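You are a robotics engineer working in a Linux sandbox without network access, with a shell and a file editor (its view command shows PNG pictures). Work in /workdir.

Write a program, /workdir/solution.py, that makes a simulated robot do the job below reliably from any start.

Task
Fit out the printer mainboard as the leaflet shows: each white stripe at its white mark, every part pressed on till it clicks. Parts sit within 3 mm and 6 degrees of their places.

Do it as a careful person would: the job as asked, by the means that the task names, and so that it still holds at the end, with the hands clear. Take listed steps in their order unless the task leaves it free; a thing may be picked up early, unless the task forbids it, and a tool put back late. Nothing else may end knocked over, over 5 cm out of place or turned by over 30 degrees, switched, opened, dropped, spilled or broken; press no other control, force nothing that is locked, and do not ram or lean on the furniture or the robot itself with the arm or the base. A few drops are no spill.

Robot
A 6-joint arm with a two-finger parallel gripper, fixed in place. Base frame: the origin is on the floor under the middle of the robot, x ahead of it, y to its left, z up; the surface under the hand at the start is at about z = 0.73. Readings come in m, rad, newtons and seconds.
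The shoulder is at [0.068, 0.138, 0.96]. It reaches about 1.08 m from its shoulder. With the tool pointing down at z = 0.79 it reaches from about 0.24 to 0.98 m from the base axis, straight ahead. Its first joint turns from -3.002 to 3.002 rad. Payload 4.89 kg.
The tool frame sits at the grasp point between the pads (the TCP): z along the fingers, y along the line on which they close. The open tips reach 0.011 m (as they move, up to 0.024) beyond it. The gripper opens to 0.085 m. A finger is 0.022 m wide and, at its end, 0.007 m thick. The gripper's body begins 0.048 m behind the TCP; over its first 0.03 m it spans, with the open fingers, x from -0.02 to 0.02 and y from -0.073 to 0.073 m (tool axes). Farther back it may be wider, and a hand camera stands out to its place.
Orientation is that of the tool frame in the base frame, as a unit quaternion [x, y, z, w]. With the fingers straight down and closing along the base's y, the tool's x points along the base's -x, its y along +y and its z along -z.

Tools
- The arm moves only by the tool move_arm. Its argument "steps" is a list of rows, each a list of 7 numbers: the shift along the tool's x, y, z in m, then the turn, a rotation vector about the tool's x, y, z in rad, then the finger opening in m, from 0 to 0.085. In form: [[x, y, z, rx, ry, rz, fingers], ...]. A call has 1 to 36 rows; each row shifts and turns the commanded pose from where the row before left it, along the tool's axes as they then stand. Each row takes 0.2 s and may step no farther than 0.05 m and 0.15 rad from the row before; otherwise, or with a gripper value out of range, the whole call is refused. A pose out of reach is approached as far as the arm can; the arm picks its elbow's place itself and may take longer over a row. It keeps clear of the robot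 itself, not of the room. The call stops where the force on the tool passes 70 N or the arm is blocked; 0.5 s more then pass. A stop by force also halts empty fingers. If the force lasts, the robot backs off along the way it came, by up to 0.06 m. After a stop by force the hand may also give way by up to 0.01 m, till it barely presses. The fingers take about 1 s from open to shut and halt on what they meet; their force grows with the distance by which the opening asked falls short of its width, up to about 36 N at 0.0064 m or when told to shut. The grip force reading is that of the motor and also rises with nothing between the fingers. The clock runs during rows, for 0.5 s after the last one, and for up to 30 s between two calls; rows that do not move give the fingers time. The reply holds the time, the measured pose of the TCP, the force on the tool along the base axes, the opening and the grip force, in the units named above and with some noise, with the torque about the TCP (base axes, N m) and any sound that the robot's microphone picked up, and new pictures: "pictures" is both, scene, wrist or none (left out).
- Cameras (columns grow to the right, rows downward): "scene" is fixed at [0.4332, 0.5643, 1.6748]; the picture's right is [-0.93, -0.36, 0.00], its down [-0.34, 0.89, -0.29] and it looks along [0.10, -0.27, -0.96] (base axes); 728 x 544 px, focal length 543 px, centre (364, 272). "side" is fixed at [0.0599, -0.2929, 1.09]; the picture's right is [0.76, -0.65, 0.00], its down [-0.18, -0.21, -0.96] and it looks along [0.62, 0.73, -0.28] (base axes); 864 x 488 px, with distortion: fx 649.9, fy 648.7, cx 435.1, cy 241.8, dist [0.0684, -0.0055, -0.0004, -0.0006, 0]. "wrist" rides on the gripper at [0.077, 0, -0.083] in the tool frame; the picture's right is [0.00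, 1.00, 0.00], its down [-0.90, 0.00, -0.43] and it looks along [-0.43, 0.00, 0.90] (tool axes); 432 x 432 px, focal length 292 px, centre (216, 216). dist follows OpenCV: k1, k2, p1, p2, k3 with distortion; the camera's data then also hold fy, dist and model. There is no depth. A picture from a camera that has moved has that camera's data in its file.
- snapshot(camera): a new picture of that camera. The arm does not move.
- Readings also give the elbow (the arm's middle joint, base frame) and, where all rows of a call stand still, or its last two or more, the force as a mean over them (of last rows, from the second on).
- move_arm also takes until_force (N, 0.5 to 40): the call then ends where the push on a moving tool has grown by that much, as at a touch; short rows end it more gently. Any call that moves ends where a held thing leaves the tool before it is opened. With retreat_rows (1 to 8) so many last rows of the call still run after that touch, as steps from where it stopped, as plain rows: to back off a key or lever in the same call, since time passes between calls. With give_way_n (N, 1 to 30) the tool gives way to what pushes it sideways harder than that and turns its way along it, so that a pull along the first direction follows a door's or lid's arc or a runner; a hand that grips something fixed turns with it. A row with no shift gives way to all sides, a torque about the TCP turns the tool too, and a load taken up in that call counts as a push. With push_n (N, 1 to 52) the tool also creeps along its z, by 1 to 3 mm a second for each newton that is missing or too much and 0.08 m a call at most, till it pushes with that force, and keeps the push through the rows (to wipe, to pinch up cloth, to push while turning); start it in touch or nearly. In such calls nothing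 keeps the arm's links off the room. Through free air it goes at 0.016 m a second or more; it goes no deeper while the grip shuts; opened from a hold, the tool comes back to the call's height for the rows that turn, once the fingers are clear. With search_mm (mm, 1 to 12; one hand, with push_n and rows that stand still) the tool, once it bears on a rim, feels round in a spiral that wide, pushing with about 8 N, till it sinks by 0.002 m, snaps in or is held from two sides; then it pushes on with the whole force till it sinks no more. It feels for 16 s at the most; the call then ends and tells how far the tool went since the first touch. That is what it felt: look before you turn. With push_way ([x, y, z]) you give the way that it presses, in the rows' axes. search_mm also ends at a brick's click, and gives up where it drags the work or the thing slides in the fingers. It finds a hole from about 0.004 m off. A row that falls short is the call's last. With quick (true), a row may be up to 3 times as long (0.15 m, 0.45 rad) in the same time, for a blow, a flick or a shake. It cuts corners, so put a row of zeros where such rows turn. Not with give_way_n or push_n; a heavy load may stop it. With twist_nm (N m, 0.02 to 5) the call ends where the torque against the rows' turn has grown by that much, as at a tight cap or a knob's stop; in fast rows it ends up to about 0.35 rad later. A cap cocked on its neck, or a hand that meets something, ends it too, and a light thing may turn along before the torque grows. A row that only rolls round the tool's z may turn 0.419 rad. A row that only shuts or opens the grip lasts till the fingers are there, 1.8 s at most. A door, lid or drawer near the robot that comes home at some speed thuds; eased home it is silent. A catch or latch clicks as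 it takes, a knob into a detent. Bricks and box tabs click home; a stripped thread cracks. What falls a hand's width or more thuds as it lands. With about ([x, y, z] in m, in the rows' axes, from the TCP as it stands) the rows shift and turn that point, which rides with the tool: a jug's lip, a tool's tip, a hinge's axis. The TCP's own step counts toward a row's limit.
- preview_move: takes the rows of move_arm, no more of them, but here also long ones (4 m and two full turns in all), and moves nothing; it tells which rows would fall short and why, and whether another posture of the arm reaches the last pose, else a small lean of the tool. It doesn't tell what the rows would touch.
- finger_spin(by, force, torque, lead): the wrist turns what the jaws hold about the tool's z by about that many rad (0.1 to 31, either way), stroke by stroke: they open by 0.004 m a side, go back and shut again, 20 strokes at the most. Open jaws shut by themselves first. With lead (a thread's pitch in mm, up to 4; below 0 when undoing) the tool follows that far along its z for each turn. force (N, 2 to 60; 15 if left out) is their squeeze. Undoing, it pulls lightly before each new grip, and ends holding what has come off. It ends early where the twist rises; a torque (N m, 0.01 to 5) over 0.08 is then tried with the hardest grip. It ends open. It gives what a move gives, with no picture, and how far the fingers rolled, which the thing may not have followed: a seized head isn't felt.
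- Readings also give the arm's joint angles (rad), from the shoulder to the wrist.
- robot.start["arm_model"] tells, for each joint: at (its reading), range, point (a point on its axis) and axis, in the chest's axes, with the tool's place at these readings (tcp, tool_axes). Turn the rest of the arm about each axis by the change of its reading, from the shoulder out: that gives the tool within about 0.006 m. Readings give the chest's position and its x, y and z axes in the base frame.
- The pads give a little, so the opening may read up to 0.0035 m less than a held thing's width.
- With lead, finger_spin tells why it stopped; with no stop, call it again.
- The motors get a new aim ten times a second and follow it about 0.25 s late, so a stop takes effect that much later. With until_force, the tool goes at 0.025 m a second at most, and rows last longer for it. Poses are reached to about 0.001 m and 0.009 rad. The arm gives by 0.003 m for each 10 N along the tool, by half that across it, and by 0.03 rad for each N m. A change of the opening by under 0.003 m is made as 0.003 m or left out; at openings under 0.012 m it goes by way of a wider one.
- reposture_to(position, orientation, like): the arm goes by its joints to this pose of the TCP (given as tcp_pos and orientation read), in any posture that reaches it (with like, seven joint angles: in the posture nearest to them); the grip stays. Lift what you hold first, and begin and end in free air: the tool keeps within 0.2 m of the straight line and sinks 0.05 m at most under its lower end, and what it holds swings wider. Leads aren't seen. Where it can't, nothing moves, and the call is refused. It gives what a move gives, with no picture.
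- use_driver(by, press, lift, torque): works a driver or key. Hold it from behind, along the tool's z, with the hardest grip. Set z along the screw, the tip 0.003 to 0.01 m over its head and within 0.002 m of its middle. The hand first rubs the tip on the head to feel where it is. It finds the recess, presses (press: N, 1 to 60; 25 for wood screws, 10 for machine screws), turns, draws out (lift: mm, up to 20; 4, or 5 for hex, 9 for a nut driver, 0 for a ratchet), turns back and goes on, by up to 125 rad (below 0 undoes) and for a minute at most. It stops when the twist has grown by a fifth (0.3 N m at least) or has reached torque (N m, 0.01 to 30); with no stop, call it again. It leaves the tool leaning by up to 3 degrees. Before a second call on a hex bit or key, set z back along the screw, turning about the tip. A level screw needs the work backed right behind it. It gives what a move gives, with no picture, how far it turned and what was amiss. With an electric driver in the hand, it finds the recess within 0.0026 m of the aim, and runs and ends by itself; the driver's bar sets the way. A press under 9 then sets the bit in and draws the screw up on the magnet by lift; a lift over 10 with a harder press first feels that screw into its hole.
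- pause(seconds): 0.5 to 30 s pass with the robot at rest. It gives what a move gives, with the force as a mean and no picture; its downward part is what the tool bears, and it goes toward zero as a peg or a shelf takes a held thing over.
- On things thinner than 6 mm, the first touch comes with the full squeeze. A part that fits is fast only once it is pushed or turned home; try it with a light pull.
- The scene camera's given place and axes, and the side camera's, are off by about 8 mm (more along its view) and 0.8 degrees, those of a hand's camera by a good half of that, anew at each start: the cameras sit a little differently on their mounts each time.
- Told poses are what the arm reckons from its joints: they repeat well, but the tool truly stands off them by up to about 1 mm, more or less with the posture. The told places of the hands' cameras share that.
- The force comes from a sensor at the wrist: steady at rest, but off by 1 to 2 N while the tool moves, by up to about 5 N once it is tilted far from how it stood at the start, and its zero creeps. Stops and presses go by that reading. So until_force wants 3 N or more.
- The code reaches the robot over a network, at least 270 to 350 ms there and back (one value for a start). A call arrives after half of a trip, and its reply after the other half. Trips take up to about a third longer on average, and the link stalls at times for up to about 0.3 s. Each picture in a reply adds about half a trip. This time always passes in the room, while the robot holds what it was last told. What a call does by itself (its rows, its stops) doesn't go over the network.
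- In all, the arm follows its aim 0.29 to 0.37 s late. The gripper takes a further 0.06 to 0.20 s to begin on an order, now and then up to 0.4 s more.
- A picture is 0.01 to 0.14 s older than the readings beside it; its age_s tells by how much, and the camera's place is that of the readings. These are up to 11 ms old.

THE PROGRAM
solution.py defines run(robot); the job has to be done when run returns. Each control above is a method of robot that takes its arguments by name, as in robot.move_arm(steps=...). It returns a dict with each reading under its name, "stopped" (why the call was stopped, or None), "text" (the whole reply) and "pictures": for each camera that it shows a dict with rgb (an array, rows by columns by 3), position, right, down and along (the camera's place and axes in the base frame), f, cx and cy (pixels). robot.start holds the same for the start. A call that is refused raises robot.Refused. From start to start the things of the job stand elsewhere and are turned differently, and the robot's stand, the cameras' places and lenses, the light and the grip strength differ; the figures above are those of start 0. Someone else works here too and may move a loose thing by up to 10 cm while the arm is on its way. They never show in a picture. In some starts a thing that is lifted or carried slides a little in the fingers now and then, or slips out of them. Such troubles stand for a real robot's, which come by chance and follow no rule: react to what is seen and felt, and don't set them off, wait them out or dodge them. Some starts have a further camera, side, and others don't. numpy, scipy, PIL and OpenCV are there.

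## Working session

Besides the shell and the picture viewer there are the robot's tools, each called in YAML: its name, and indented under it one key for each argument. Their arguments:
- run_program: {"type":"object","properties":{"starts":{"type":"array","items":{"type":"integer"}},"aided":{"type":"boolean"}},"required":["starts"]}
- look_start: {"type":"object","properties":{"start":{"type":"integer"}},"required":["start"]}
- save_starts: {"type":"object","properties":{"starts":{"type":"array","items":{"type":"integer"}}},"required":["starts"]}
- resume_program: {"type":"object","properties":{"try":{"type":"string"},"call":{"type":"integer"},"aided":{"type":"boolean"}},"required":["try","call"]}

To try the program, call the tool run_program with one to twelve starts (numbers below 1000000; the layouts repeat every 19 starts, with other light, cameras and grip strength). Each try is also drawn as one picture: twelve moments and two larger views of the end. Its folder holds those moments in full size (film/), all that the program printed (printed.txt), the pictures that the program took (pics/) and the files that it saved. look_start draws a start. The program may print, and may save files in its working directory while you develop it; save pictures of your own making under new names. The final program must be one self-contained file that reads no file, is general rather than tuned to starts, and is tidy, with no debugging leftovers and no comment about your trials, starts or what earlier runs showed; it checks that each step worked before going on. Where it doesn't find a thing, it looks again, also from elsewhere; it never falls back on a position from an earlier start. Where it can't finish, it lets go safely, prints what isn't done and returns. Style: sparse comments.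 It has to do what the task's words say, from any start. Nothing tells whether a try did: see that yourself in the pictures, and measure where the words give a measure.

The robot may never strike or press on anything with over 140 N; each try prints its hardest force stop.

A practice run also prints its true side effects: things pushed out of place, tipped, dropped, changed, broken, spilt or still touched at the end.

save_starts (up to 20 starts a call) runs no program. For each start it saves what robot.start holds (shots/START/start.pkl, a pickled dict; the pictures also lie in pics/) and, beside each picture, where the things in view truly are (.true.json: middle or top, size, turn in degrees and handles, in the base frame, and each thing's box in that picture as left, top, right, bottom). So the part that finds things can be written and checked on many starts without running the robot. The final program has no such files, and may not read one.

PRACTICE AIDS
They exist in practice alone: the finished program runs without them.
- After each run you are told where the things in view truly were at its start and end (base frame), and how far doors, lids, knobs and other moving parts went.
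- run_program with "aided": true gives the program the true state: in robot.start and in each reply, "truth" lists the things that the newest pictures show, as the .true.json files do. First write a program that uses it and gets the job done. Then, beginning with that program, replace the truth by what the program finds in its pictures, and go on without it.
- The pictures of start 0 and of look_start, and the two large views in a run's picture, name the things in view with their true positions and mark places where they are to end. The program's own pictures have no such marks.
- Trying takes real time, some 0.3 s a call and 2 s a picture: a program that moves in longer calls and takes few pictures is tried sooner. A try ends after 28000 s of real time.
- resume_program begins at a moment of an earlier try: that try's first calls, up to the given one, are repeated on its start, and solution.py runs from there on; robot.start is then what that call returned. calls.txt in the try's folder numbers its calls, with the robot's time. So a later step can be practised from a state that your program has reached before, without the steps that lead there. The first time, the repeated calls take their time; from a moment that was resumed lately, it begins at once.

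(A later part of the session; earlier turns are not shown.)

```bash
cd /workdir && cat src/a_geom.py src/b_shapes.py
```

```text
"""Fits out the printer mainboard: drivers, terminal block, radio, relay, then the fan bridge."""
import itertools
from contextlib import suppress
from dataclasses import dataclass
from functools import cached_property

import cv2
import numpy as np
from scipy.optimize import least_squares
from scipy.spatial import ConvexHull
from scipy.spatial.transform import Rotation

MM = 1e-3
X, Y, Z = np.eye(3)
SIGNS = np.array(list(itertools.product((-1, 1), repeat=3)))


class Trouble(Exception):
    """A step did not work out."""


# ---------------------------------------------------------------- geometry

def turn(rotvec):
    return Rotation.from_rotvec(np.reshape(rotvec, (-1, 3))).as_matrix().reshape(np.shape(rotvec) + (3,))


def pose(rot=np.eye(3), pos=(0, 0, 0)):
    rot, pos = np.asarray(rot, float), np.asarray(pos, float)
    T = np.zeros(np.broadcast_shapes(rot.shape[:-2], pos.shape[:-1]) + (4, 4))
    T[..., :3, :3], T[..., :3, 3], T[..., 3, 3] = rot, pos, 1
    return T


def shift(pos):
    return pose(pos=pos)


def inv(T):
    return np.linalg.inv(T)


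def apply(T, points):
    return np.asarray(points) @ T[:3, :3].T + T[:3, 3]


def unit(v):
    return v / np.maximum(np.linalg.norm(v, axis=-1, keepdims=True), 1e-12)


def norm(v):
    return np.linalg.norm(v, axis=-1)


def angle_between(A, B):
    trace = (A[..., :3, :3] * B[..., :3, :3]).sum((-1, -2))
    return np.arccos(np.clip((trace - 1) / 2, -1, 1))


def swing(a, b):
    """Rotation vector of the shortest turn from direction a to direction b."""
    axis = np.cross(a, b)
    if norm(axis) < 1e-9:
        axis = np.cross(a, X if abs(a[0]) < 0.9 else Y) * 1e-9
    return unit(axis) * np.arctan2(norm(np.cross(a, b)), np.dot(a, b))


def nudged(T, step, centre):
    """T shifted by step[:3] and turned by step[3:] about its own point `centre`."""
    rot = turn(step[..., 3:]) @ T[..., :3, :3]
    return pose(rot, T[..., :3, 3] + step[..., :3] + (T[..., :3, :3] - rot) @ centre)


def sphere_points(n):
    z = 1 - (2 * np.arange(n) + 1) / n
    a = np.arange(n) * np.pi * (3 - 5 ** 0.5)
    return np.c_[np.sqrt(1 - z * z) * np.cos(a), np.sqrt(1 - z * z) * np.sin(a), z]


class Boxes:
    """A set of oriented boxes."""

    def __init__(self, frames=(), halves=()):
        self.frames = np.reshape(frames, (-1, 4, 4))
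        self.halves = np.reshape(halves, (-1, 3))

    @classmethod
    def from_mm(cls, rows):
        """Rows of x0, x1, y0, y1, z0, z1."""
        ends = np.array([row[:6] for row in rows], float).reshape(-1, 3, 2) * MM
        return cls(shift(ends.mean(2)), abs(ends[..., 1] - ends[..., 0]) / 2)

    def __add__(self, other):
        return Boxes(np.r_[self.frames, other.frames], np.r_[self.halves, other.halves])

    def __getitem__(self, which):
        return Boxes(self.frames[which], self.halves[which])

    def __len__(self):
        return len(self.halves)

    def at(self, T):
        return Boxes(T @ self.frames, self.halves)

    def grown(self, by):
        return Boxes(self.frames, self.halves + by)

    def corners(self):
        return (SIGNS * self.halves[:, None]) @ self.frames[:, :3, :3].transpose(0, 2, 1) + self.frames[:, None, :3, 3]

    def local(self, points):
        return np.einsum('nbi,bij->nbj', np.reshape(points, (-1, 1, 3)) - self.frames[:, :3, 3], self.frames[:, :3, :3])

    def distance(self, points):
        """Distance from each point to the nearest box."""
        return norm(np.maximum(abs(self.local(points)) - self.halves, 0)).min(1, initial=1.0)

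    def cast(self, eye, points):
        """First box on each ray from the eye: its range (1 at the point) and its index (-1 for none)."""
        origin = self.local(eye)
        way = self.local(points) - origin
        way[abs(way) < 1e-12] = 1e-12
        a, b = (-self.halves - origin) / way, (self.halves - origin) / way
        near, far = np.minimum(a, b).max(2), np.maximum(a, b).min(2)
        near[(near > far) | (far < 0)] = np.inf
        first = near.min(1)
        return first, np.where(np.isfinite(first), near.argmin(1), -1)

    def gaps(self, poses, others, limit=0.03):
        """Clearance to `others` (a lower bound, at most `limit`) of each of these boxes at each pose."""
        poses = np.reshape(poses, (-1, 4, 4))
        if len(poses) > 1000:
            return np.vstack([self.gaps(poses[k:k + 1000], others, limit) for k in range(0, len(poses), 1000)])
        frames = poses[:, None] @ self.frames
        out = np.full(frames.shape[:2], limit)
        rough = norm(np.maximum(abs(others.local(frames[..., :3, 3])) - others.halves, 0))
        n, i, j = np.nonzero(rough.reshape(*out.shape, len(others)) < (norm(self.halves) + limit)[:, None])
        if len(n):
            rel = inv(others.frames)[j] @ frames[n, i]
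            rot, mine, theirs = rel[:, :3, :3].transpose(0, 2, 1), self.halves[i], others.halves[j]
            crossed = np.cross(rot[:, :, None], np.eye(3)).reshape(-1, 9, 3)
            axes = unit(np.concatenate([np.broadcast_to(np.eye(3), rot.shape), rot, crossed], 1))
            apart = (abs(axes @ rel[:, :3, 3:]) - abs(axes) @ theirs[..., None]
                     - abs(axes @ rel[:, :3, :3]) @ mine[..., None])[..., 0]
            np.minimum.at(out, (n, i), np.where(norm(axes) > 0.5, apart, -1).max(1))
        return out


# ---------------------------------------------------------------- shapes of the things (mm)

DIRECTIONS = sphere_points(300)


class Shape:
    """A thing made of boxes. Its origin is the middle of its underside; a stripe lies toward -y."""

    def __init__(self, name, looks, solids, grips=1, symmetric=False, grain=2.0):
        self.name, self.symmetric, self.grain = name, symmetric, grain * MM
        self.looks, self.colours = Boxes.from_mm(looks), np.array([row[6] for row in looks])
        self.solids, self.grips = Boxes.from_mm(solids), grips
        self.corners = self.solids.corners().reshape(-1, 3)
        self.centre = np.average(self.solids.frames[:, :3, 3], 0, self.solids.halves.prod(1))
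        self.radius = norm(self.corners - self.centre).max()

    def middle(self, T):
        return apply(T, self.centre)

    @cached_property
    def skin(self):
        """Surface points, their colours, and the area that each shows toward each of DIRECTIONS."""
        points, normals, areas, colours = [], [], [], []
        for frame, half, colour in zip(self.looks.frames, self.looks.halves, self.colours):
            for axis, side in itertools.product(range(3), (-1, 1)):
                counts = np.maximum(np.round(2 * half / self.grain), 1).astype(int)
                counts[axis] = 1
                grid = np.stack(np.meshgrid(*[(np.arange(n) + 0.5) / n * 2 - 1 for n in counts]), -1).reshape(-1, 3)
                grid[:, axis] = side
                points.append(apply(frame, grid * half))
                normals += [np.eye(3)[axis] * side] * len(grid)
                areas += [4 * half.prod() / half[axis] / len(grid)] * len(grid)
                colours += [colour] * len(grid)
        points, normals, areas, colours = np.vstack(points), np.array(normals), np.array(areas), np.array(colours)
        keep = (self.looks.distance(points + normals * 0.02 * MM) > 0) & (areas > 0.2 * self.grain ** 2)
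        points, normals, areas, colours = points[keep], normals[keep], areas[keep], colours[keep]
        shown = np.maximum(DIRECTIONS @ normals.T, 0) * areas
        for row, way in zip(shown, DIRECTIONS):
            front = row > 0
            row[front] *= self.looks.cast(way * 10, points[front])[0] > 1 - 0.1 * MM / 10
        return points, np.array([SHADES.index(c) for c in colours]), shown.astype(np.float32)

    @cached_property
    def edges(self):
        """Points along the edges of the boxes, with the edges' directions."""
        points, ways = [], []
        for frame, half in zip(self.looks.frames, self.looks.halves):
            for axis, a, b in itertools.product(range(3), (-1, 1), (-1, 1)):
                reach = half[axis] - 0.8 * MM
                if reach > 0:
                    for t in np.linspace(-reach, reach, 2 + int(3 * reach / self.grain)):
                        point = np.roll([0, a, b], axis) * half + np.eye(3)[axis] * t
                        points.append(apply(frame, point))
                        ways.append(np.eye(3)[axis])
        return np.array(points), np.array(ways)

    @cached_property
    def rests(self):
        """Poses in which it lies still on the plane z = 0, the upright one first."""
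        hull = ConvexHull(self.corners)
        found = []
        for *normal, offset in sorted(np.unique(hull.equations.round(6), axis=0), key=lambda e: e[2]):
            T = pose(turn(swing(np.array(normal), -Z)), -offset * Z)
            T[:2, 3] -= self.middle(T)[:2]
            corners = apply(T, self.corners)
            foot = ConvexHull(corners[corners[:, 2] < 0.05 * MM, :2])
            if foot.equations[:, 2].max() < -0.03 * MM and self.middle(T)[2] < 30 * MM + self.corners[:, 2].max() / 2:
                found.append(T)
        return found


def block(x, y, half_x, half_y, z0, z1, *colour):
    return (x - half_x, x + half_x, y - half_y, y + half_y, z0, z1, *colour)


DRIVER = Shape('stepper driver',
               looks=[block(0, 0, 8.5, 11.5, 0, 8.1, 'black'), block(0, 0, 8.5, 11.5, 8.1, 9.7, 'purple'),
                      block(0, 3, 6.4, 6.4, 9.7, 20.6, 'blue'), (-8.7, 8.7, -11.7, -7.9, 3.9, 10.5, 'white')],
               solids=[block(0, 0, 8.5, 11.5, 0, 9.7), block(0, 3, 6.4, 6.4, 9.7, 20.6)], grips=2)
SCREWS = (-12, -4, 4, 12)
TERMINAL = Shape('terminal block',
                 looks=[block(0, 0, 17, 8, 0, 19, 'orange'), (-17.2, 17.2, -8.4, -4.7, 15.6, 19.4, 'white'),
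                        block(0, 0, 12, 3.5, -0.1, 0, 'hollow')]
                 + [block(x, 2, 2, 2, 19, 19.8, 'screw') for x in SCREWS]
                 + [block(x, -8, 2.5, 0.1, 8, 13, 'port') for x in SCREWS],
                 solids=[block(0, 0, 17, 8, 0, 19)])
RADIO = Shape('radio module',
              looks=[block(0, 0, 13, 18, 0, 10, 'black'), block(0, 0, 13, 18, 10, 11.6, 'red'),
                     block(0, 4, 8, 8.5, 11.6, 14.6, 'metal'), (-13.2, 13.2, -18.4, -14.5, 5.2, 12.3, 'white')],
              solids=[block(0, 0, 13, 18, 0, 11.6), block(0, 4, 8, 8.5, 11.6, 14.6)], grain=2.5)
RELAY = Shape('bed relay',
              looks=[block(0, 0, 11, 13, 0, 23, 'blue'), block(0, 0, 6, 5.5, 23, 23.1, 'print'),
                     block(0, 0, 7, 8, -0.1, 0, 'hollow')],
              solids=[block(0, 0, 11, 13, 0, 23)], symmetric=True, grain=2.5)
BRIDGE_BOXES = [block(0, 0, 20, 20, 28, 41, 'black')] + [
    box for side in (-1, 1) for box in (block(side * 54.75, 0, 34.75, 11, 29, 32, 'yellow'),
                                        block(side * 83, 0, 6.5, 11, 0, 29, 'yellow'))]
BRIDGE = Shape('fan bridge', looks=BRIDGE_BOXES, solids=BRIDGE_BOXES, symmetric=True, grain=4.5)

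# The leaflet's steps in their order, with each part's place on the mainboard.
PLACES = [(DRIVER, x, 26.9) for x in (-51, -17, 17, 51)] + [
    (TERMINAL, -55, -32.1), (RADIO, 55, -26.1), (RELAY, 0, -28.1), (BRIDGE, 0, 27)]
HEADER_HEIGHT = 6 * MM
HEADERS = [block(x, 26.9, 4.3, 7.3, 0, 5.7, 'black') for x in (-51, -17, 17, 51)] + [
    block(-55, -32.1, 12, 3.5, 0, 5.7, 'black'), block(55, -26.1, 7, 8, 0, 5.7, 'black'),
    block(0, -28.1, 7, 8, 0, 5.7, 'black'), block(-83, 27, 3.3, 7.3, 0, 5.7, 'white'), block(83, 27, 3.3, 7.3, 0, 5.7, 'white')]
MARKS = [block(x, 12, 8.5, 2, 0, 0.2, 'white') for x in (-51, -17, 17, 51)] + [
    block(-55, -44.1, 17, 2, 0, 0.2, 'white'), block(55, -47.1, 13, 2, 0, 0.2, 'white')]
CAPACITORS = [block(x, 54.5, 3.3, 3.3, 0, 8) for x in (-40, -5, 29, 64)]
CHIPS = [block(-28, -5, 6.5, 6, 0, 2), block(28, -3, 5, 3.5, 0, 2)]
BRACKETS = [block(a * 94, b * 62, 12, 12, -8, -0.5) for a in (-1, 1) for b in (-1, 1)]
MAINBOARD = Shape('mainboard', looks=[block(0, 0, 93, 60, -0.2, 0, 'green')] + HEADERS + MARKS,
                  solids=[block(0, 0, 98, 65, -8, 0)] + HEADERS + CAPACITORS + CHIPS + BRACKETS, grain=3.5)
# What it stands on, in the mainboard's frame.
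SPARES_TOP, TABLE_TOP = -8 * MM, -17 * MM
SPARES = Boxes.from_mm([block(0, 22, 280, 120, -40, SPARES_TOP / MM)])
TABLE = Boxes.from_mm([block(0, 0, 2000, 2000, -200, TABLE_TOP / MM)])


# ---------------------------------------------------------------- the hand (tool frame)

OPEN = 0.085
CAMERA = pose(np.array([[0, -0.9027, -0.4303], [1, 0, 0], [0, -0.4303, 0.9027]]), (0.077, 0, -0.0826))
DOWN = np.diag([-1.0, 1.0, -1.0])
PAD_HALF_WIDTH, PAD_LENGTH = 11 * MM, 37 * MM


def tip(opening):
    """How far the fingertips reach beyond the TCP: they swing on parallel links."""
    return np.sqrt(0.0575 ** 2 - (opening / 2 - 0.0057) ** 2) - 0.033


def fingers(opening, closing_to=None):
    """The pads and their backs, swept over a range of openings."""
    narrow = opening if closing_to is None else closing_to
    inner, outer, end = narrow / 2 / MM, opening / 2 / MM, tip(narrow) / MM
    return Boxes.from_mm([(-x, x, side * inner, side * (outer + y), end - 38, end - z)
                          for side in (-1, 1) for x, y, z in ((11, 7.5, 0), (7.5, 13.5, 6))])


def hand_body(opening):
    half, end = opening / 2 / MM, tip(opening) / MM
    knuckles = [(-19, 19, side * half, side * (half + 33), -50, end - 37) for side in (-1, 1)]
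    return (Boxes.from_mm(knuckles + [(-20, 20, -73, 73, -80, -44), (-39, 39, -42, 42, -200, -72),
                                      (-60, -38, -20, 20, -118, -72), (38, 80, -6, 6, -122, -92)])
            + Boxes.from_mm([(-15, 15, -15, 15, -28, 1)]).at(CAMERA))
```

```bash
cd /workdir && cat src/c_vision.py src/d_arm.py
```

```text
# ---------------------------------------------------------------- pictures

SHADES = ('black', 'white', 'blue', 'purple', 'orange', 'red', 'yellow', 'green', 'metal', 'port', 'screw', 'print', 'hollow')
NO_SHARP_EDGE = ('screw', 'print', 'hollow')


def ramp(value, low, high):
    return np.clip((value - low) / (high - low), 0, 1)


class Lens:
    """What is learnt about a camera during the job: its error on its mount and its colour cast."""

    def __init__(self):
        self.error, self.cast = np.eye(4), np.ones(3, np.float32)


class View:
    def __init__(self, picture, lens, opening=None):
        self.rgb, self.lens, self.opening = picture['rgb'].astype(np.float32), lens, opening
        axes = np.array([picture['right'], picture['down'], picture['along']]).T
        self.told = pose(Rotation.from_matrix(axes).as_matrix(), picture['position'])
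        self.f, self.mid = picture['f'], np.array([picture['cx'], picture['cy']]) - 0.5
        self.size = np.array(self.rgb.shape[1::-1])
        self.tool = self.told @ inv(CAMERA)
        self.hand = Boxes()
        if opening is not None:
            self.hand = (fingers(opening) + hand_body(opening)[:3]).at(self.tool)

    @property
    def T(self):
        return self.told @ self.lens.error

    def project(self, points):
        q = apply(inv(self.T), points)
        return q[..., :2] / np.maximum(q[..., 2:], 0.005) * self.f + self.mid

    def rays(self, pixels):
        flat = (np.asarray(pixels) - self.mid) / self.f
        return np.concatenate([flat, np.ones_like(flat[..., :1])], -1) @ self.T[:3, :3].T

    def on_plane(self, pixels, z):
        rays = self.rays(pixels)
        return self.T[:3, 3] + rays * (z - self.T[2, 3]) / np.minimum(rays[..., 2:], -1e-3)

    def pixel_area(self, point):
        """Area that a pixel covers at that point, across the ray."""
        q = apply(inv(self.T), point)
        return q[2] ** 3 / norm(q) / self.f ** 2

    def mask(self, boxes):
        out = np.zeros(self.rgb.shape[:2], np.uint8)
        for corners in boxes.corners():
            if apply(inv(self.T), corners)[:, 2].max() > 0.01:
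                cv2.fillConvexPoly(out, cv2.convexHull(self.project(corners).round().astype(np.int32)), 1)
        return out > 0

    @cached_property
    def hidden(self):
        return self.mask(self.hand.grown(1.5 * MM))

    def sees(self, point, radius=0.0):
        pixels = self.project(point + radius * np.array([X, -X, Y, -Y])).round().astype(int)
        return bool(((pixels >= 0) & (pixels < self.size)).all() and not self.hidden[pixels[:, 1], pixels[:, 0]].any())

    @cached_property
    def colour(self):
        """How far each pixel has each colour, from 0 to 1."""
        smooth = cv2.GaussianBlur(self.rgb / self.lens.cast, (0, 0), 0.8)
        hue, sat, val = cv2.split(cv2.cvtColor(smooth + 3, cv2.COLOR_RGB2HSV))
        plain = (sat < 0.15) & (val > 45) & (val < 200) & ~self.hidden
        level = val / (np.median(val[plain]) if plain.sum() > 3000 else 100)

        def tinted(low, high, least):
            off = abs((hue - (low + high) / 2 + 180) % 360 - 180) - (high - low) / 2
            return ramp(off, 5, -3) * ramp(sat, least - 0.08, least + 0.08) * ramp(val, 14, 26)

        c = dict(blue=tinted(195, 238, 0.4), purple=tinted(245, 300, 0.35), orange=tinted(13, 27, 0.58),
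                 red=tinted(345, 369, 0.38), yellow=tinted(42, 62, 0.72), green=tinted(100, 160, 0.2),
                 pink=tinted(305, 345, 0.3), straw=tinted(44, 66, 0.45))
        c['orange'] = np.maximum(c['orange'], tinted(13, 41, 0.62) * ramp(self.rgb[..., 0], 235, 250))
        grey = ramp(sat, 0.42, 0.26)
        dull = np.maximum(grey, ramp(sat, 0.62, 0.5) * (hue < 60))
        c['black'] = np.maximum(ramp(level, 0.68, 0.44) * dull, ramp(val, 30, 16))
        c['white'] = ramp(level, 1.0, 1.35) * ramp(sat, 0.32, 0.2)
        c['metal'] = grey * (1 - c['black'])
        c['screw'] = ramp(sat, 0.7, 0.45)
        c['port'] = c['screw'] * ramp(level, 1.3, 0.9)
        c['print'] = cv2.dilate(ramp(sat, 0.62, 0.4) * ramp(level, 1.0, 1.3), np.ones((5, 5)))
        c['hollow'] = ramp(val / cv2.dilate(val * (sat > 0.6), np.ones((25, 25))).clip(1), 0.55, 0.3)
        return c

    def evidence(self, blur, held):
        """For each shade, how much each pixel speaks for it (positive) or against it."""
        store = self.__dict__.setdefault('_evidence', {})
        if (blur, held) not in store:
            c = self.colour
            e = {name: 2 * c[name] - 1 for name in SHADES}
            e['white'] = 2 * c['white'] + 0.8 * c['metal'] - 1
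            e['purple'] = 2 * np.maximum(c['purple'], 0.7 * np.maximum(c['black'], c['blue'])) - 1
            e['blue'] = 2 * np.maximum(c['blue'], 0.35 * c['black']) - 1
            e['metal'] = 1.5 * c['metal'] + 0.6 * c['black'] - 1
            e['hollow'] = np.maximum(2.2 * c['hollow'], 1.3 * np.maximum(c['orange'], c['blue'])) - 1
            e['print'] = 1.6 * c['print'] - 1 + 0.8 * np.maximum(c['blue'], cv2.blur(c['blue'], (9, 9)))
            maps = []
            for name in SHADES:
                layer = e[name].astype(np.float32)
                if name == 'black' or not held:
                    layer[self.hidden] = 0
                maps.append(np.pad(cv2.GaussianBlur(layer, (0, 0), blur), 1))
            store[blur, held] = np.array(maps)
        return store[blur, held]


def agreement(shape, poses, views, blur=0.7, held=False):
    """How well the pictures show the shape at each pose: the evidence summed over its pixels, and their number."""
    points, shades, shown = shape.skin
    poses = np.reshape(poses, (-1, 4, 4))
    total, area = np.zeros(len(poses)), np.zeros(len(poses))
    for view in views:
        maps = view.evidence(blur, held)
        rel = (inv(view.T) @ poses).astype(np.float32)
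        middle = rel[:, :3, :3] @ shape.centre + rel[:, :3, 3]
        facing = (-np.einsum('nij,ni->nj', rel[:, :3, :3], middle) @ DIRECTIONS.T).argmax(1)
        scale = view.f ** 2 * norm(middle) / np.maximum(middle[:, 2], 0.02) ** 3
        for part in np.array_split(np.arange(len(poses)), 1 + len(poses) * len(points) // 300000):
            q = rel[part, :3, :3] @ points.T.astype(np.float32) + rel[part, :3, 3:]
            zoom = np.float32(view.f) / np.maximum(q[:, 2], 0.005)
            u, v = [np.clip(q[:, k] * zoom + np.float32(view.mid[k] + 1.5), 0, view.size[k] + 1).astype(np.int32) for k in (0, 1)]
            seen, weights = maps[shades, v, u], shown[facing[part]]
            total[part] += (seen * weights).sum(1) * scale[part]
            area[part] += ((seen != 0) * weights).sum(1) * scale[part]
    return total, area


def match(shape, T, views, held=False):
    total, area = agreement(shape, T, views, held=held)
    return total[0] / max(area[0], 1.0)


def climb(shape, poses, views, spread, rounds, blur, tries=24, held=False, axes=np.eye(3)):
    """Random local search from several poses at once; spread holds three shifts and three turns along `axes`."""
    rng = np.random.default_rng(0)
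    poses = np.reshape(poses, (-1, 4, 4))
    for k in range(rounds):
        steps = rng.normal(size=(len(poses), tries, 6)) * spread * 0.3 ** (k / rounds)
        steps *= rng.random(steps.shape) < 0.6
        steps[:, 0] = 0
        trial = nudged(poses[:, None], steps @ np.kron(np.eye(2), axes.T), shape.centre)
        scores = agreement(shape, trial, views, blur, held)[0].reshape(len(poses), -1)
        poses = trial[np.arange(len(poses)), scores.argmax(1)]
    return poses, scores.max(1)


def distinct(shape, poses, scores, count, apart):
    """The best poses that differ from each other by a turn of `apart` or by their place."""
    order, kept = np.argsort(-scores), []
    twin = pose(turn(np.pi * Z))
    middles = poses[:, :3, :3] @ shape.centre + poses[:, :3, 3]
    while len(order) and len(kept) < count:
        best = order[0]
        kept.append(best)
        off = angle_between(poses[order], poses[best])
        if shape.symmetric:
            off = np.minimum(off, angle_between(poses[order], poses[best] @ twin))
        order = order[(off > apart) | (norm(middles[order] - middles[best]) > 0.5 * shape.radius)]
    return poses[kept], scores[kept]


def find_edges(shape, T, view, reach, cover=Boxes()):
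    """Pairs the shape's visible colour edges with the nearest such edges in the picture."""
    points, ways = shape.edges
    world, ways = apply(T, points), ways @ T[:3, :3].T
    eye, boxes = view.T[:3, 3], shape.looks.at(T)
    pixels, ranges = view.project(world), norm(world - eye)
    along = view.project(world + ways * 0.1 * MM) - pixels
    keep = (norm(along) > 0.03 * MM * view.f / ranges) & ((pixels > 5) & (pixels < view.size - 6)).all(1)
    keep[keep] = (1 - (boxes + view.hand + cover).cast(eye, world[keep])[0]) * ranges[keep] < 0.1 * MM
    points, world, pixels, along, ranges = points[keep], world[keep], pixels[keep], unit(along[keep]), ranges[keep]
    across = along[:, ::-1] * (1, -1)

    names = np.r_[shape.colours, ['black'] * len(view.hand), ['cover'] * len(cover), ['']]
    sides = [names[(boxes + view.hand + cover).cast(eye, eye + view.rays(pixels + across * d))[1]] for d in (-1.2, -0.1, 0.1, 1.2)]
    keep = (sides[0] == sides[1]) & (sides[2] == sides[3]) & (sides[0] != sides[3])
    keep &= ~np.isin(sides[0], NO_SHARP_EDGE + ('cover',)) & ~np.isin(sides[3], NO_SHARP_EDGE + ('cover',))
    points, pixels, along, across = points[keep], pixels[keep], along[keep], across[keep]
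    if not len(points):
        return points, pixels, across, np.zeros(0)

    offsets = np.arange(-reach - 1, reach + 1.01, 0.25)

    def profile(image, extra):
        at = pixels[:, None] + across[:, None] * (offsets + extra)[:, None]
        return sum(cv2.remap(image, (at + along[:, None] * k).astype(np.float32), None, cv2.INTER_LINEAR) for k in (-1, 0, 1)) / 3

    before, after = profile(view.rgb, -0.75), profile(view.rgb, 0.75)
    step = norm(after - before)
    fits = np.zeros(step.shape)
    for name in set(shape.colours) - set(NO_SHARP_EDGE):
        sign = (sides[3][keep] == name) * 1.0 - (sides[0][keep] == name)
        fits += sign[:, None] * (profile(view.colour[name], 1.5) - profile(view.colour[name], -1.5))
    merit = step / (norm(after + before) / 2 + 60) * (0.1 + fits.clip(0, 1)) * np.exp(-0.5 * (offsets / reach) ** 2)
    pick = np.where(abs(offsets) <= reach, merit, -1).argmax(1)
    rows = np.arange(len(pick))
    window = step * (abs(offsets - offsets[pick, None]) <= 1)
    peak = np.maximum(window - 0.75 * window.max(1, keepdims=True), 1e-9)
    found = (peak * offsets).sum(1) / peak.sum(1)
    weight = ramp(step[rows, pick], 6, 25) * (0.2 + 0.8 * ramp(fits[rows, pick], 0, 0.4))
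    return points, pixels + across * found[:, None], across, weight


def fit_edges(shape, T, views, leeway=None, axes=np.eye(3), prior=None, reaches=(3, 2.5, 2, 1.5, 1.5), cover=Boxes()):
    """Refines a pose on edges. Returns it with the share of the edges that the pictures bear out."""
    prior = T if prior is None else prior
    leeway = np.array((0.01,) * 3 + (0.3,) * 3 if leeway is None else leeway)
    stiffness = np.kron(np.eye(2), axes.T) / leeway[:, None]
    support = 0.0
    for reach in reaches:
        pairs = [find_edges(shape, T, view, reach, cover) for view in views]
        if sum(len(pair[0]) for pair in pairs) < 10:
            return T, 0.0
        for _ in range(3):
            rows, misses, weights = [], [], []
            for view, (points, pixels, across, weight) in zip(views, pairs):
                world = apply(T, points)
                q = apply(inv(view.T), world)
                slope = np.c_[across, -(across * q[:, :2]).sum(1) / q[:, 2]] * view.f / q[:, 2:] @ view.T[:3, :3].T
                rows.append(np.c_[slope, np.cross(world - shape.middle(T), slope)])
                misses.append(((pixels - view.project(world)) * across).sum(1))
                weights.append(weight)
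            rows, misses, weights = np.vstack(rows), np.concatenate(misses), np.concatenate(weights)
            trust = np.sqrt(weights / (1 + (misses / (0.3 * reach)) ** 2))
            back = np.r_[shape.middle(prior) - shape.middle(T), Rotation.from_matrix(prior[:3, :3] @ T[:3, :3].T).as_rotvec()]
            step = np.linalg.lstsq(np.r_[rows * trust[:, None], stiffness], np.r_[misses * trust, stiffness @ back], rcond=None)[0]
            T = nudged(T, step, shape.centre)
        support = np.mean(weights * np.exp(-(misses / 0.9) ** 2))
    return T, support


ORIENTATIONS = np.array([turn(np.pi * Z * k / 9) @ turn(swing(up, Z)) for up in sphere_points(110) for k in range(18)])


def lying(shape, turns):
    return np.array([pose(turn(2 * np.pi * Z * k / turns)) @ T for T in shape.rests for k in range(turns)])


def search(shape, near, views, ground, cover=Boxes()):
    """Finds a part in any pose near a point. Returns its pose and its lead over other poses, 0 if it isn't there."""
    spread = np.r_[[3 * MM] * 3, [3 * MM / shape.radius] * 3]
    level = spread * (1, 1, 1, 0, 0, 0.5)
    coarse = max(2, round(2 * MM / views[0].pixel_area(near) ** 0.5))
    resting, free = [pose(rots, near - rots @ shape.centre) for rots in (lying(shape, 24)[:, :3, :3], ORIENTATIONS)]
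    free, _ = distinct(shape, free, agreement(shape, free, views, coarse)[0], 40, 0.3)
    poses, scores = climb(shape, np.r_[resting, free], views, level * (2, 2, 2, 0, 0, 1), 3, coarse, 14)
    each_rest = np.argsort(-scores[:len(resting)].reshape(-1, 24))[:, :3] + np.arange(0, len(resting), 24)[:, None]
    resting, _ = distinct(shape, *climb(shape, poses[each_rest.ravel()], views, level, 7, 0.7, 16), 4, 0.15)
    for count, apart, size, rounds, blur in ((40, 0.3, 1, 6, coarse / 2), (16, 0.5, 0.5, 8, 0.7)):
        poses, scores = climb(shape, distinct(shape, poses, scores, count, apart)[0], views, spread * size, rounds, blur)
    poses = np.r_[resting, distinct(shape, poses, scores, 6, 0.3)[0]]
    poses, support = map(np.array, zip(*[fit_edges(shape, T, views, cover=cover) for T in poses]))
    total, area = agreement(shape, poses, views)
    afloat = ramp(abs(shape.solids.gaps(poses, ground).min(1)), 1.5 * MM, 5 * MM)
    scores = total / area.max(initial=1.0) + 0.5 * support - 0.15 * afloat
    there = scores.max() > 0.5 and support[scores.argmax()] > 0.42
    poses, scores = distinct(shape, poses, scores, 2, 0.5)
    return poses[0], there * (scores[0] - scores[1] if len(scores) > 1 else 1.0)


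def fit_board(T, view, spread=6 * MM):
    """The mainboard's pose in one picture, from a guess that may be some mm off."""
    spread = np.array([spread, spread, spread / 2, 0, 0, spread * 4])
    poses, _ = climb(MAINBOARD, [T] * 4, [view], spread, 6, 4, 40)
    poses, scores = climb(MAINBOARD, poses, [view], spread / 3, 6, 1.5, 30)
    return fit_edges(MAINBOARD, poses[scores.argmax()], [view], (0.01, 0.01, 0.01, 0.02, 0.02, 0.1))


def calibrate(lens, board, views):
    """Solves for the camera's mount error and the level mainboard's pose; views are pairs of view and board fit."""
    pairs = [find_edges(MAINBOARD, T, view, 1.5) for view, T in views]
    board = nudged(board, np.r_[0, 0, 0, swing(board[:3, 2], Z)], np.zeros(3))

    def unpack(x):
        lens.error = pose(turn(x[3:6]), x[:3])
        return nudged(board, np.r_[x[6:9], 0, 0, x[9]], np.zeros(3))

    def misses(x):
        T = unpack(x)
        return np.concatenate([((view.project(apply(T, points)) - pixels) * across).sum(1) * np.sqrt(weight)
                               for (view, _), (points, pixels, across, weight) in zip(views, pairs)] + [x[:6] / 0.005])

    best = least_squares(misses, np.zeros(10), loss='soft_l1', f_scale=0.5, x_scale=0.001)
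    return unpack(best.x), np.median(abs(best.fun))


# ---------------------------------------------------------------- the arm

UPPER_ARM, FOREARM, SIDEWAYS, WRIST_LINK, WRIST_TO_TCP = 0.425, 0.392, 0.134, 0.1, 0.242
SHOULDER = np.array([0.06, 0, 0.96])
LINK_RADIUS, BODY_MARGIN, JOINT_MARGIN = 0.055, 4 * MM, 0.2
STILL = [0.0] * 6


def posture(tools, margin=JOINT_MARGIN):
    """For each tool pose: whether the arm reaches it, its heading minus the wrist's roll, and points along its last links."""
    tools = np.reshape(tools, (-1, 4, 4))
    x, z = tools[:, :3, 0], tools[:, :3, 2]
    wrist = tools[:, :3, 3] - WRIST_TO_TCP * z - SHOULDER
    pan = np.arctan2(wrist[:, 1], wrist[:, 0]) - np.arcsin(np.minimum(SIDEWAYS / norm(wrist[:, :2]), 1))
    out = np.c_[np.cos(pan), np.sin(pan), 0 * pan]
    side = np.cross(Z, out)
    link = unit(np.cross(side, z))
    bend = wrist + WRIST_LINK * link - SIDEWAYS * side
    flex = np.arccos(np.clip((norm(bend) ** 2 - UPPER_ARM ** 2 - FOREARM ** 2) / (2 * UPPER_ARM * FOREARM), -1, 1))
    lean = np.arctan2((bend * out).sum(1), bend[:, 2]) - np.arctan2(FOREARM * np.sin(flex), UPPER_ARM + FOREARM * np.cos(flex))
    nod = lean + flex - np.arctan2(link[:, 2], -(link * out).sum(1))
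    roll = np.arctan2((np.cross(link, x) * z).sum(1), (link * x).sum(1))
    spare = np.min([flex - 0.25, 2.8 - flex, nod - 0.4, 3.5 - nod, 3.05 - abs(roll), 1.3 - np.arcsin(abs((z * side).sum(1)).clip(0, 1))], 0)
    elbow = UPPER_ARM * (out * np.sin(lean)[:, None] + Z * np.cos(lean)[:, None])
    points = [bend + (elbow - bend) * t for t in (0.15, 0.3, 0.5)] + [bend + side * t for t in (0, 0.07, 0.15)]
    points += [wrist, wrist - 0.02 * link, wrist + 0.05 * z]
    return spare > margin, pan - roll, np.stack(points, 1) + SHOULDER


def clearance(tools, opening, obstacles, closing_to=None, load=Boxes(), margin=JOINT_MARGIN):
    """The room that fingers, hand, arm and load have at each tool pose; negative where the pose cannot be taken."""
    reached, _, links = posture(tools, margin)
    room = np.minimum((fingers(opening, closing_to) + load).gaps(tools, obstacles).min(1),
                      hand_body(opening).gaps(tools, obstacles).min(1) - BODY_MARGIN)
    room = np.minimum(room, obstacles.distance(links).reshape(links.shape[:2]).min(1) - LINK_RADIUS)
    return np.where(reached, room, -1.0)


def tilt(T):
    """Angle between a part's z and the vertical."""
    return np.arccos(np.clip(T[..., 2, 2], -1, 1))


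def lean(tools):
    """Angle between the fingers and straight down."""
    return np.pi - tilt(tools)


def glide(start, goal, step=0.045, step_angle=0.135):
    """Poses on a straight way to the goal, rolling the way that keeps the wrist within its range."""
    ends = []
    for T in (start, goal):
        slant = swing(-Z, T[:3, 2])
        level = turn(-slant) @ T[:3, :3] @ DOWN
        rough = posture(T)[1][0]
        yaw = rough + (np.arctan2(level[1, 0], level[0, 0]) - rough + np.pi) % (2 * np.pi) - np.pi
        ends.append(np.r_[T[:3, 3], slant, yaw])
    change = ends[1] - ends[0]
    count = int(max(norm(change[:3]) / step, (norm(change[3:6]) + abs(change[6])) / step_angle)) + 1
    way = ends[0] + change * np.arange(1, count + 1)[:, None] / count
    return pose(turn(way[:, 3:6]) @ turn(way[:, 6:] * Z) @ DOWN, way[:, :3])


def aiming(point, distance, yaw, pitch=0.0):
    """The tool pose at which the wrist camera looks at a point."""
    rot = turn(yaw * Z) @ turn(pitch * Y) @ DOWN
    return pose(rot, point - rot @ apply(CAMERA, distance * Z))


def raised(T, height):
    return shift(height * Z) @ T


class Arm:
    def __init__(self, robot):
        self.robot, self.lens, self.opening = robot, Lens(), OPEN
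        self.bias, self.clicks = np.zeros(3), 0
        self.note(robot.start)

    def note(self, reply):
        """Takes in a reply. The camera's told place is the finer reading of the tool's pose."""
        self.width, self.view = reply['gripper_width'], None
        self.clicks += any(sound in str(reply.get('heard')) for sound in ('snap', 'click'))
        self.tool = pose(Rotation.from_quat(reply['orientation']).as_matrix(), reply['tcp_pos'] + self.bias)
        if 'wrist' in reply.get('pictures', {}):
            self.view = View(reply['pictures']['wrist'], self.lens, self.width)
            self.tool, self.bias = self.view.tool, self.view.tool[:3, 3] - reply['tcp_pos']

    def send(self, rows, picture=False, **options):
        """Runs rows. Returns whether a touch that the options ask for ended them."""
        for first in range(0, len(rows), 36):
            shot = 'wrist' if picture and first + 36 >= len(rows) else 'none'
            try:
                reply = self.robot.move_arm(steps=[[*row, self.opening] for row in rows[first:first + 36]], pictures=shot, **options)
            except self.robot.Refused as refusal:
                raise Trouble(f'a move was refused: {refusal}')
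            self.note(reply)
            if reply['stopped']:
                if not options or 'left the tool' in reply['stopped']:
                    raise Trouble(reply['stopped'])
                return True
        return False

    def follow(self, poses, picture=False, **options):
        steps = inv(np.r_[[self.tool], poses[:-1]]) @ poses
        rows = np.c_[steps[:, :3, 3], Rotation.from_matrix(steps[:, :3, :3]).as_rotvec()].tolist()
        return self.send(rows + [STILL] * 2 * picture, picture, **options)

    def go(self, goal, step=0.045, **options):
        return self.follow(glide(self.tool, goal, step), **options)

    def descend(self, goal, slow, force):
        """Goes to a pose, the last stretch slowly, unless it meets something. Returns the distance left."""
        way = self.tool[:3, 3] - goal[:3, 3]
        if norm(way) < slow + 2 * MM or not self.go(shift(unit(way) * slow) @ goal, 4 * MM, until_force=6):
            self.go(goal, MM, until_force=force)
        return (self.tool[:3, 3] - goal[:3, 3]) @ unit(way)

    def press(self, force, **options):
        """Presses along the fingers, then eases off."""
        self.send([STILL] * 11, push_n=force, **options)
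        self.send([STILL] * 5, push_n=2)

    def grip(self, opening, picture=False):
        self.opening = float(np.clip(opening, 0, OPEN))
        self.send([STILL], picture)
```

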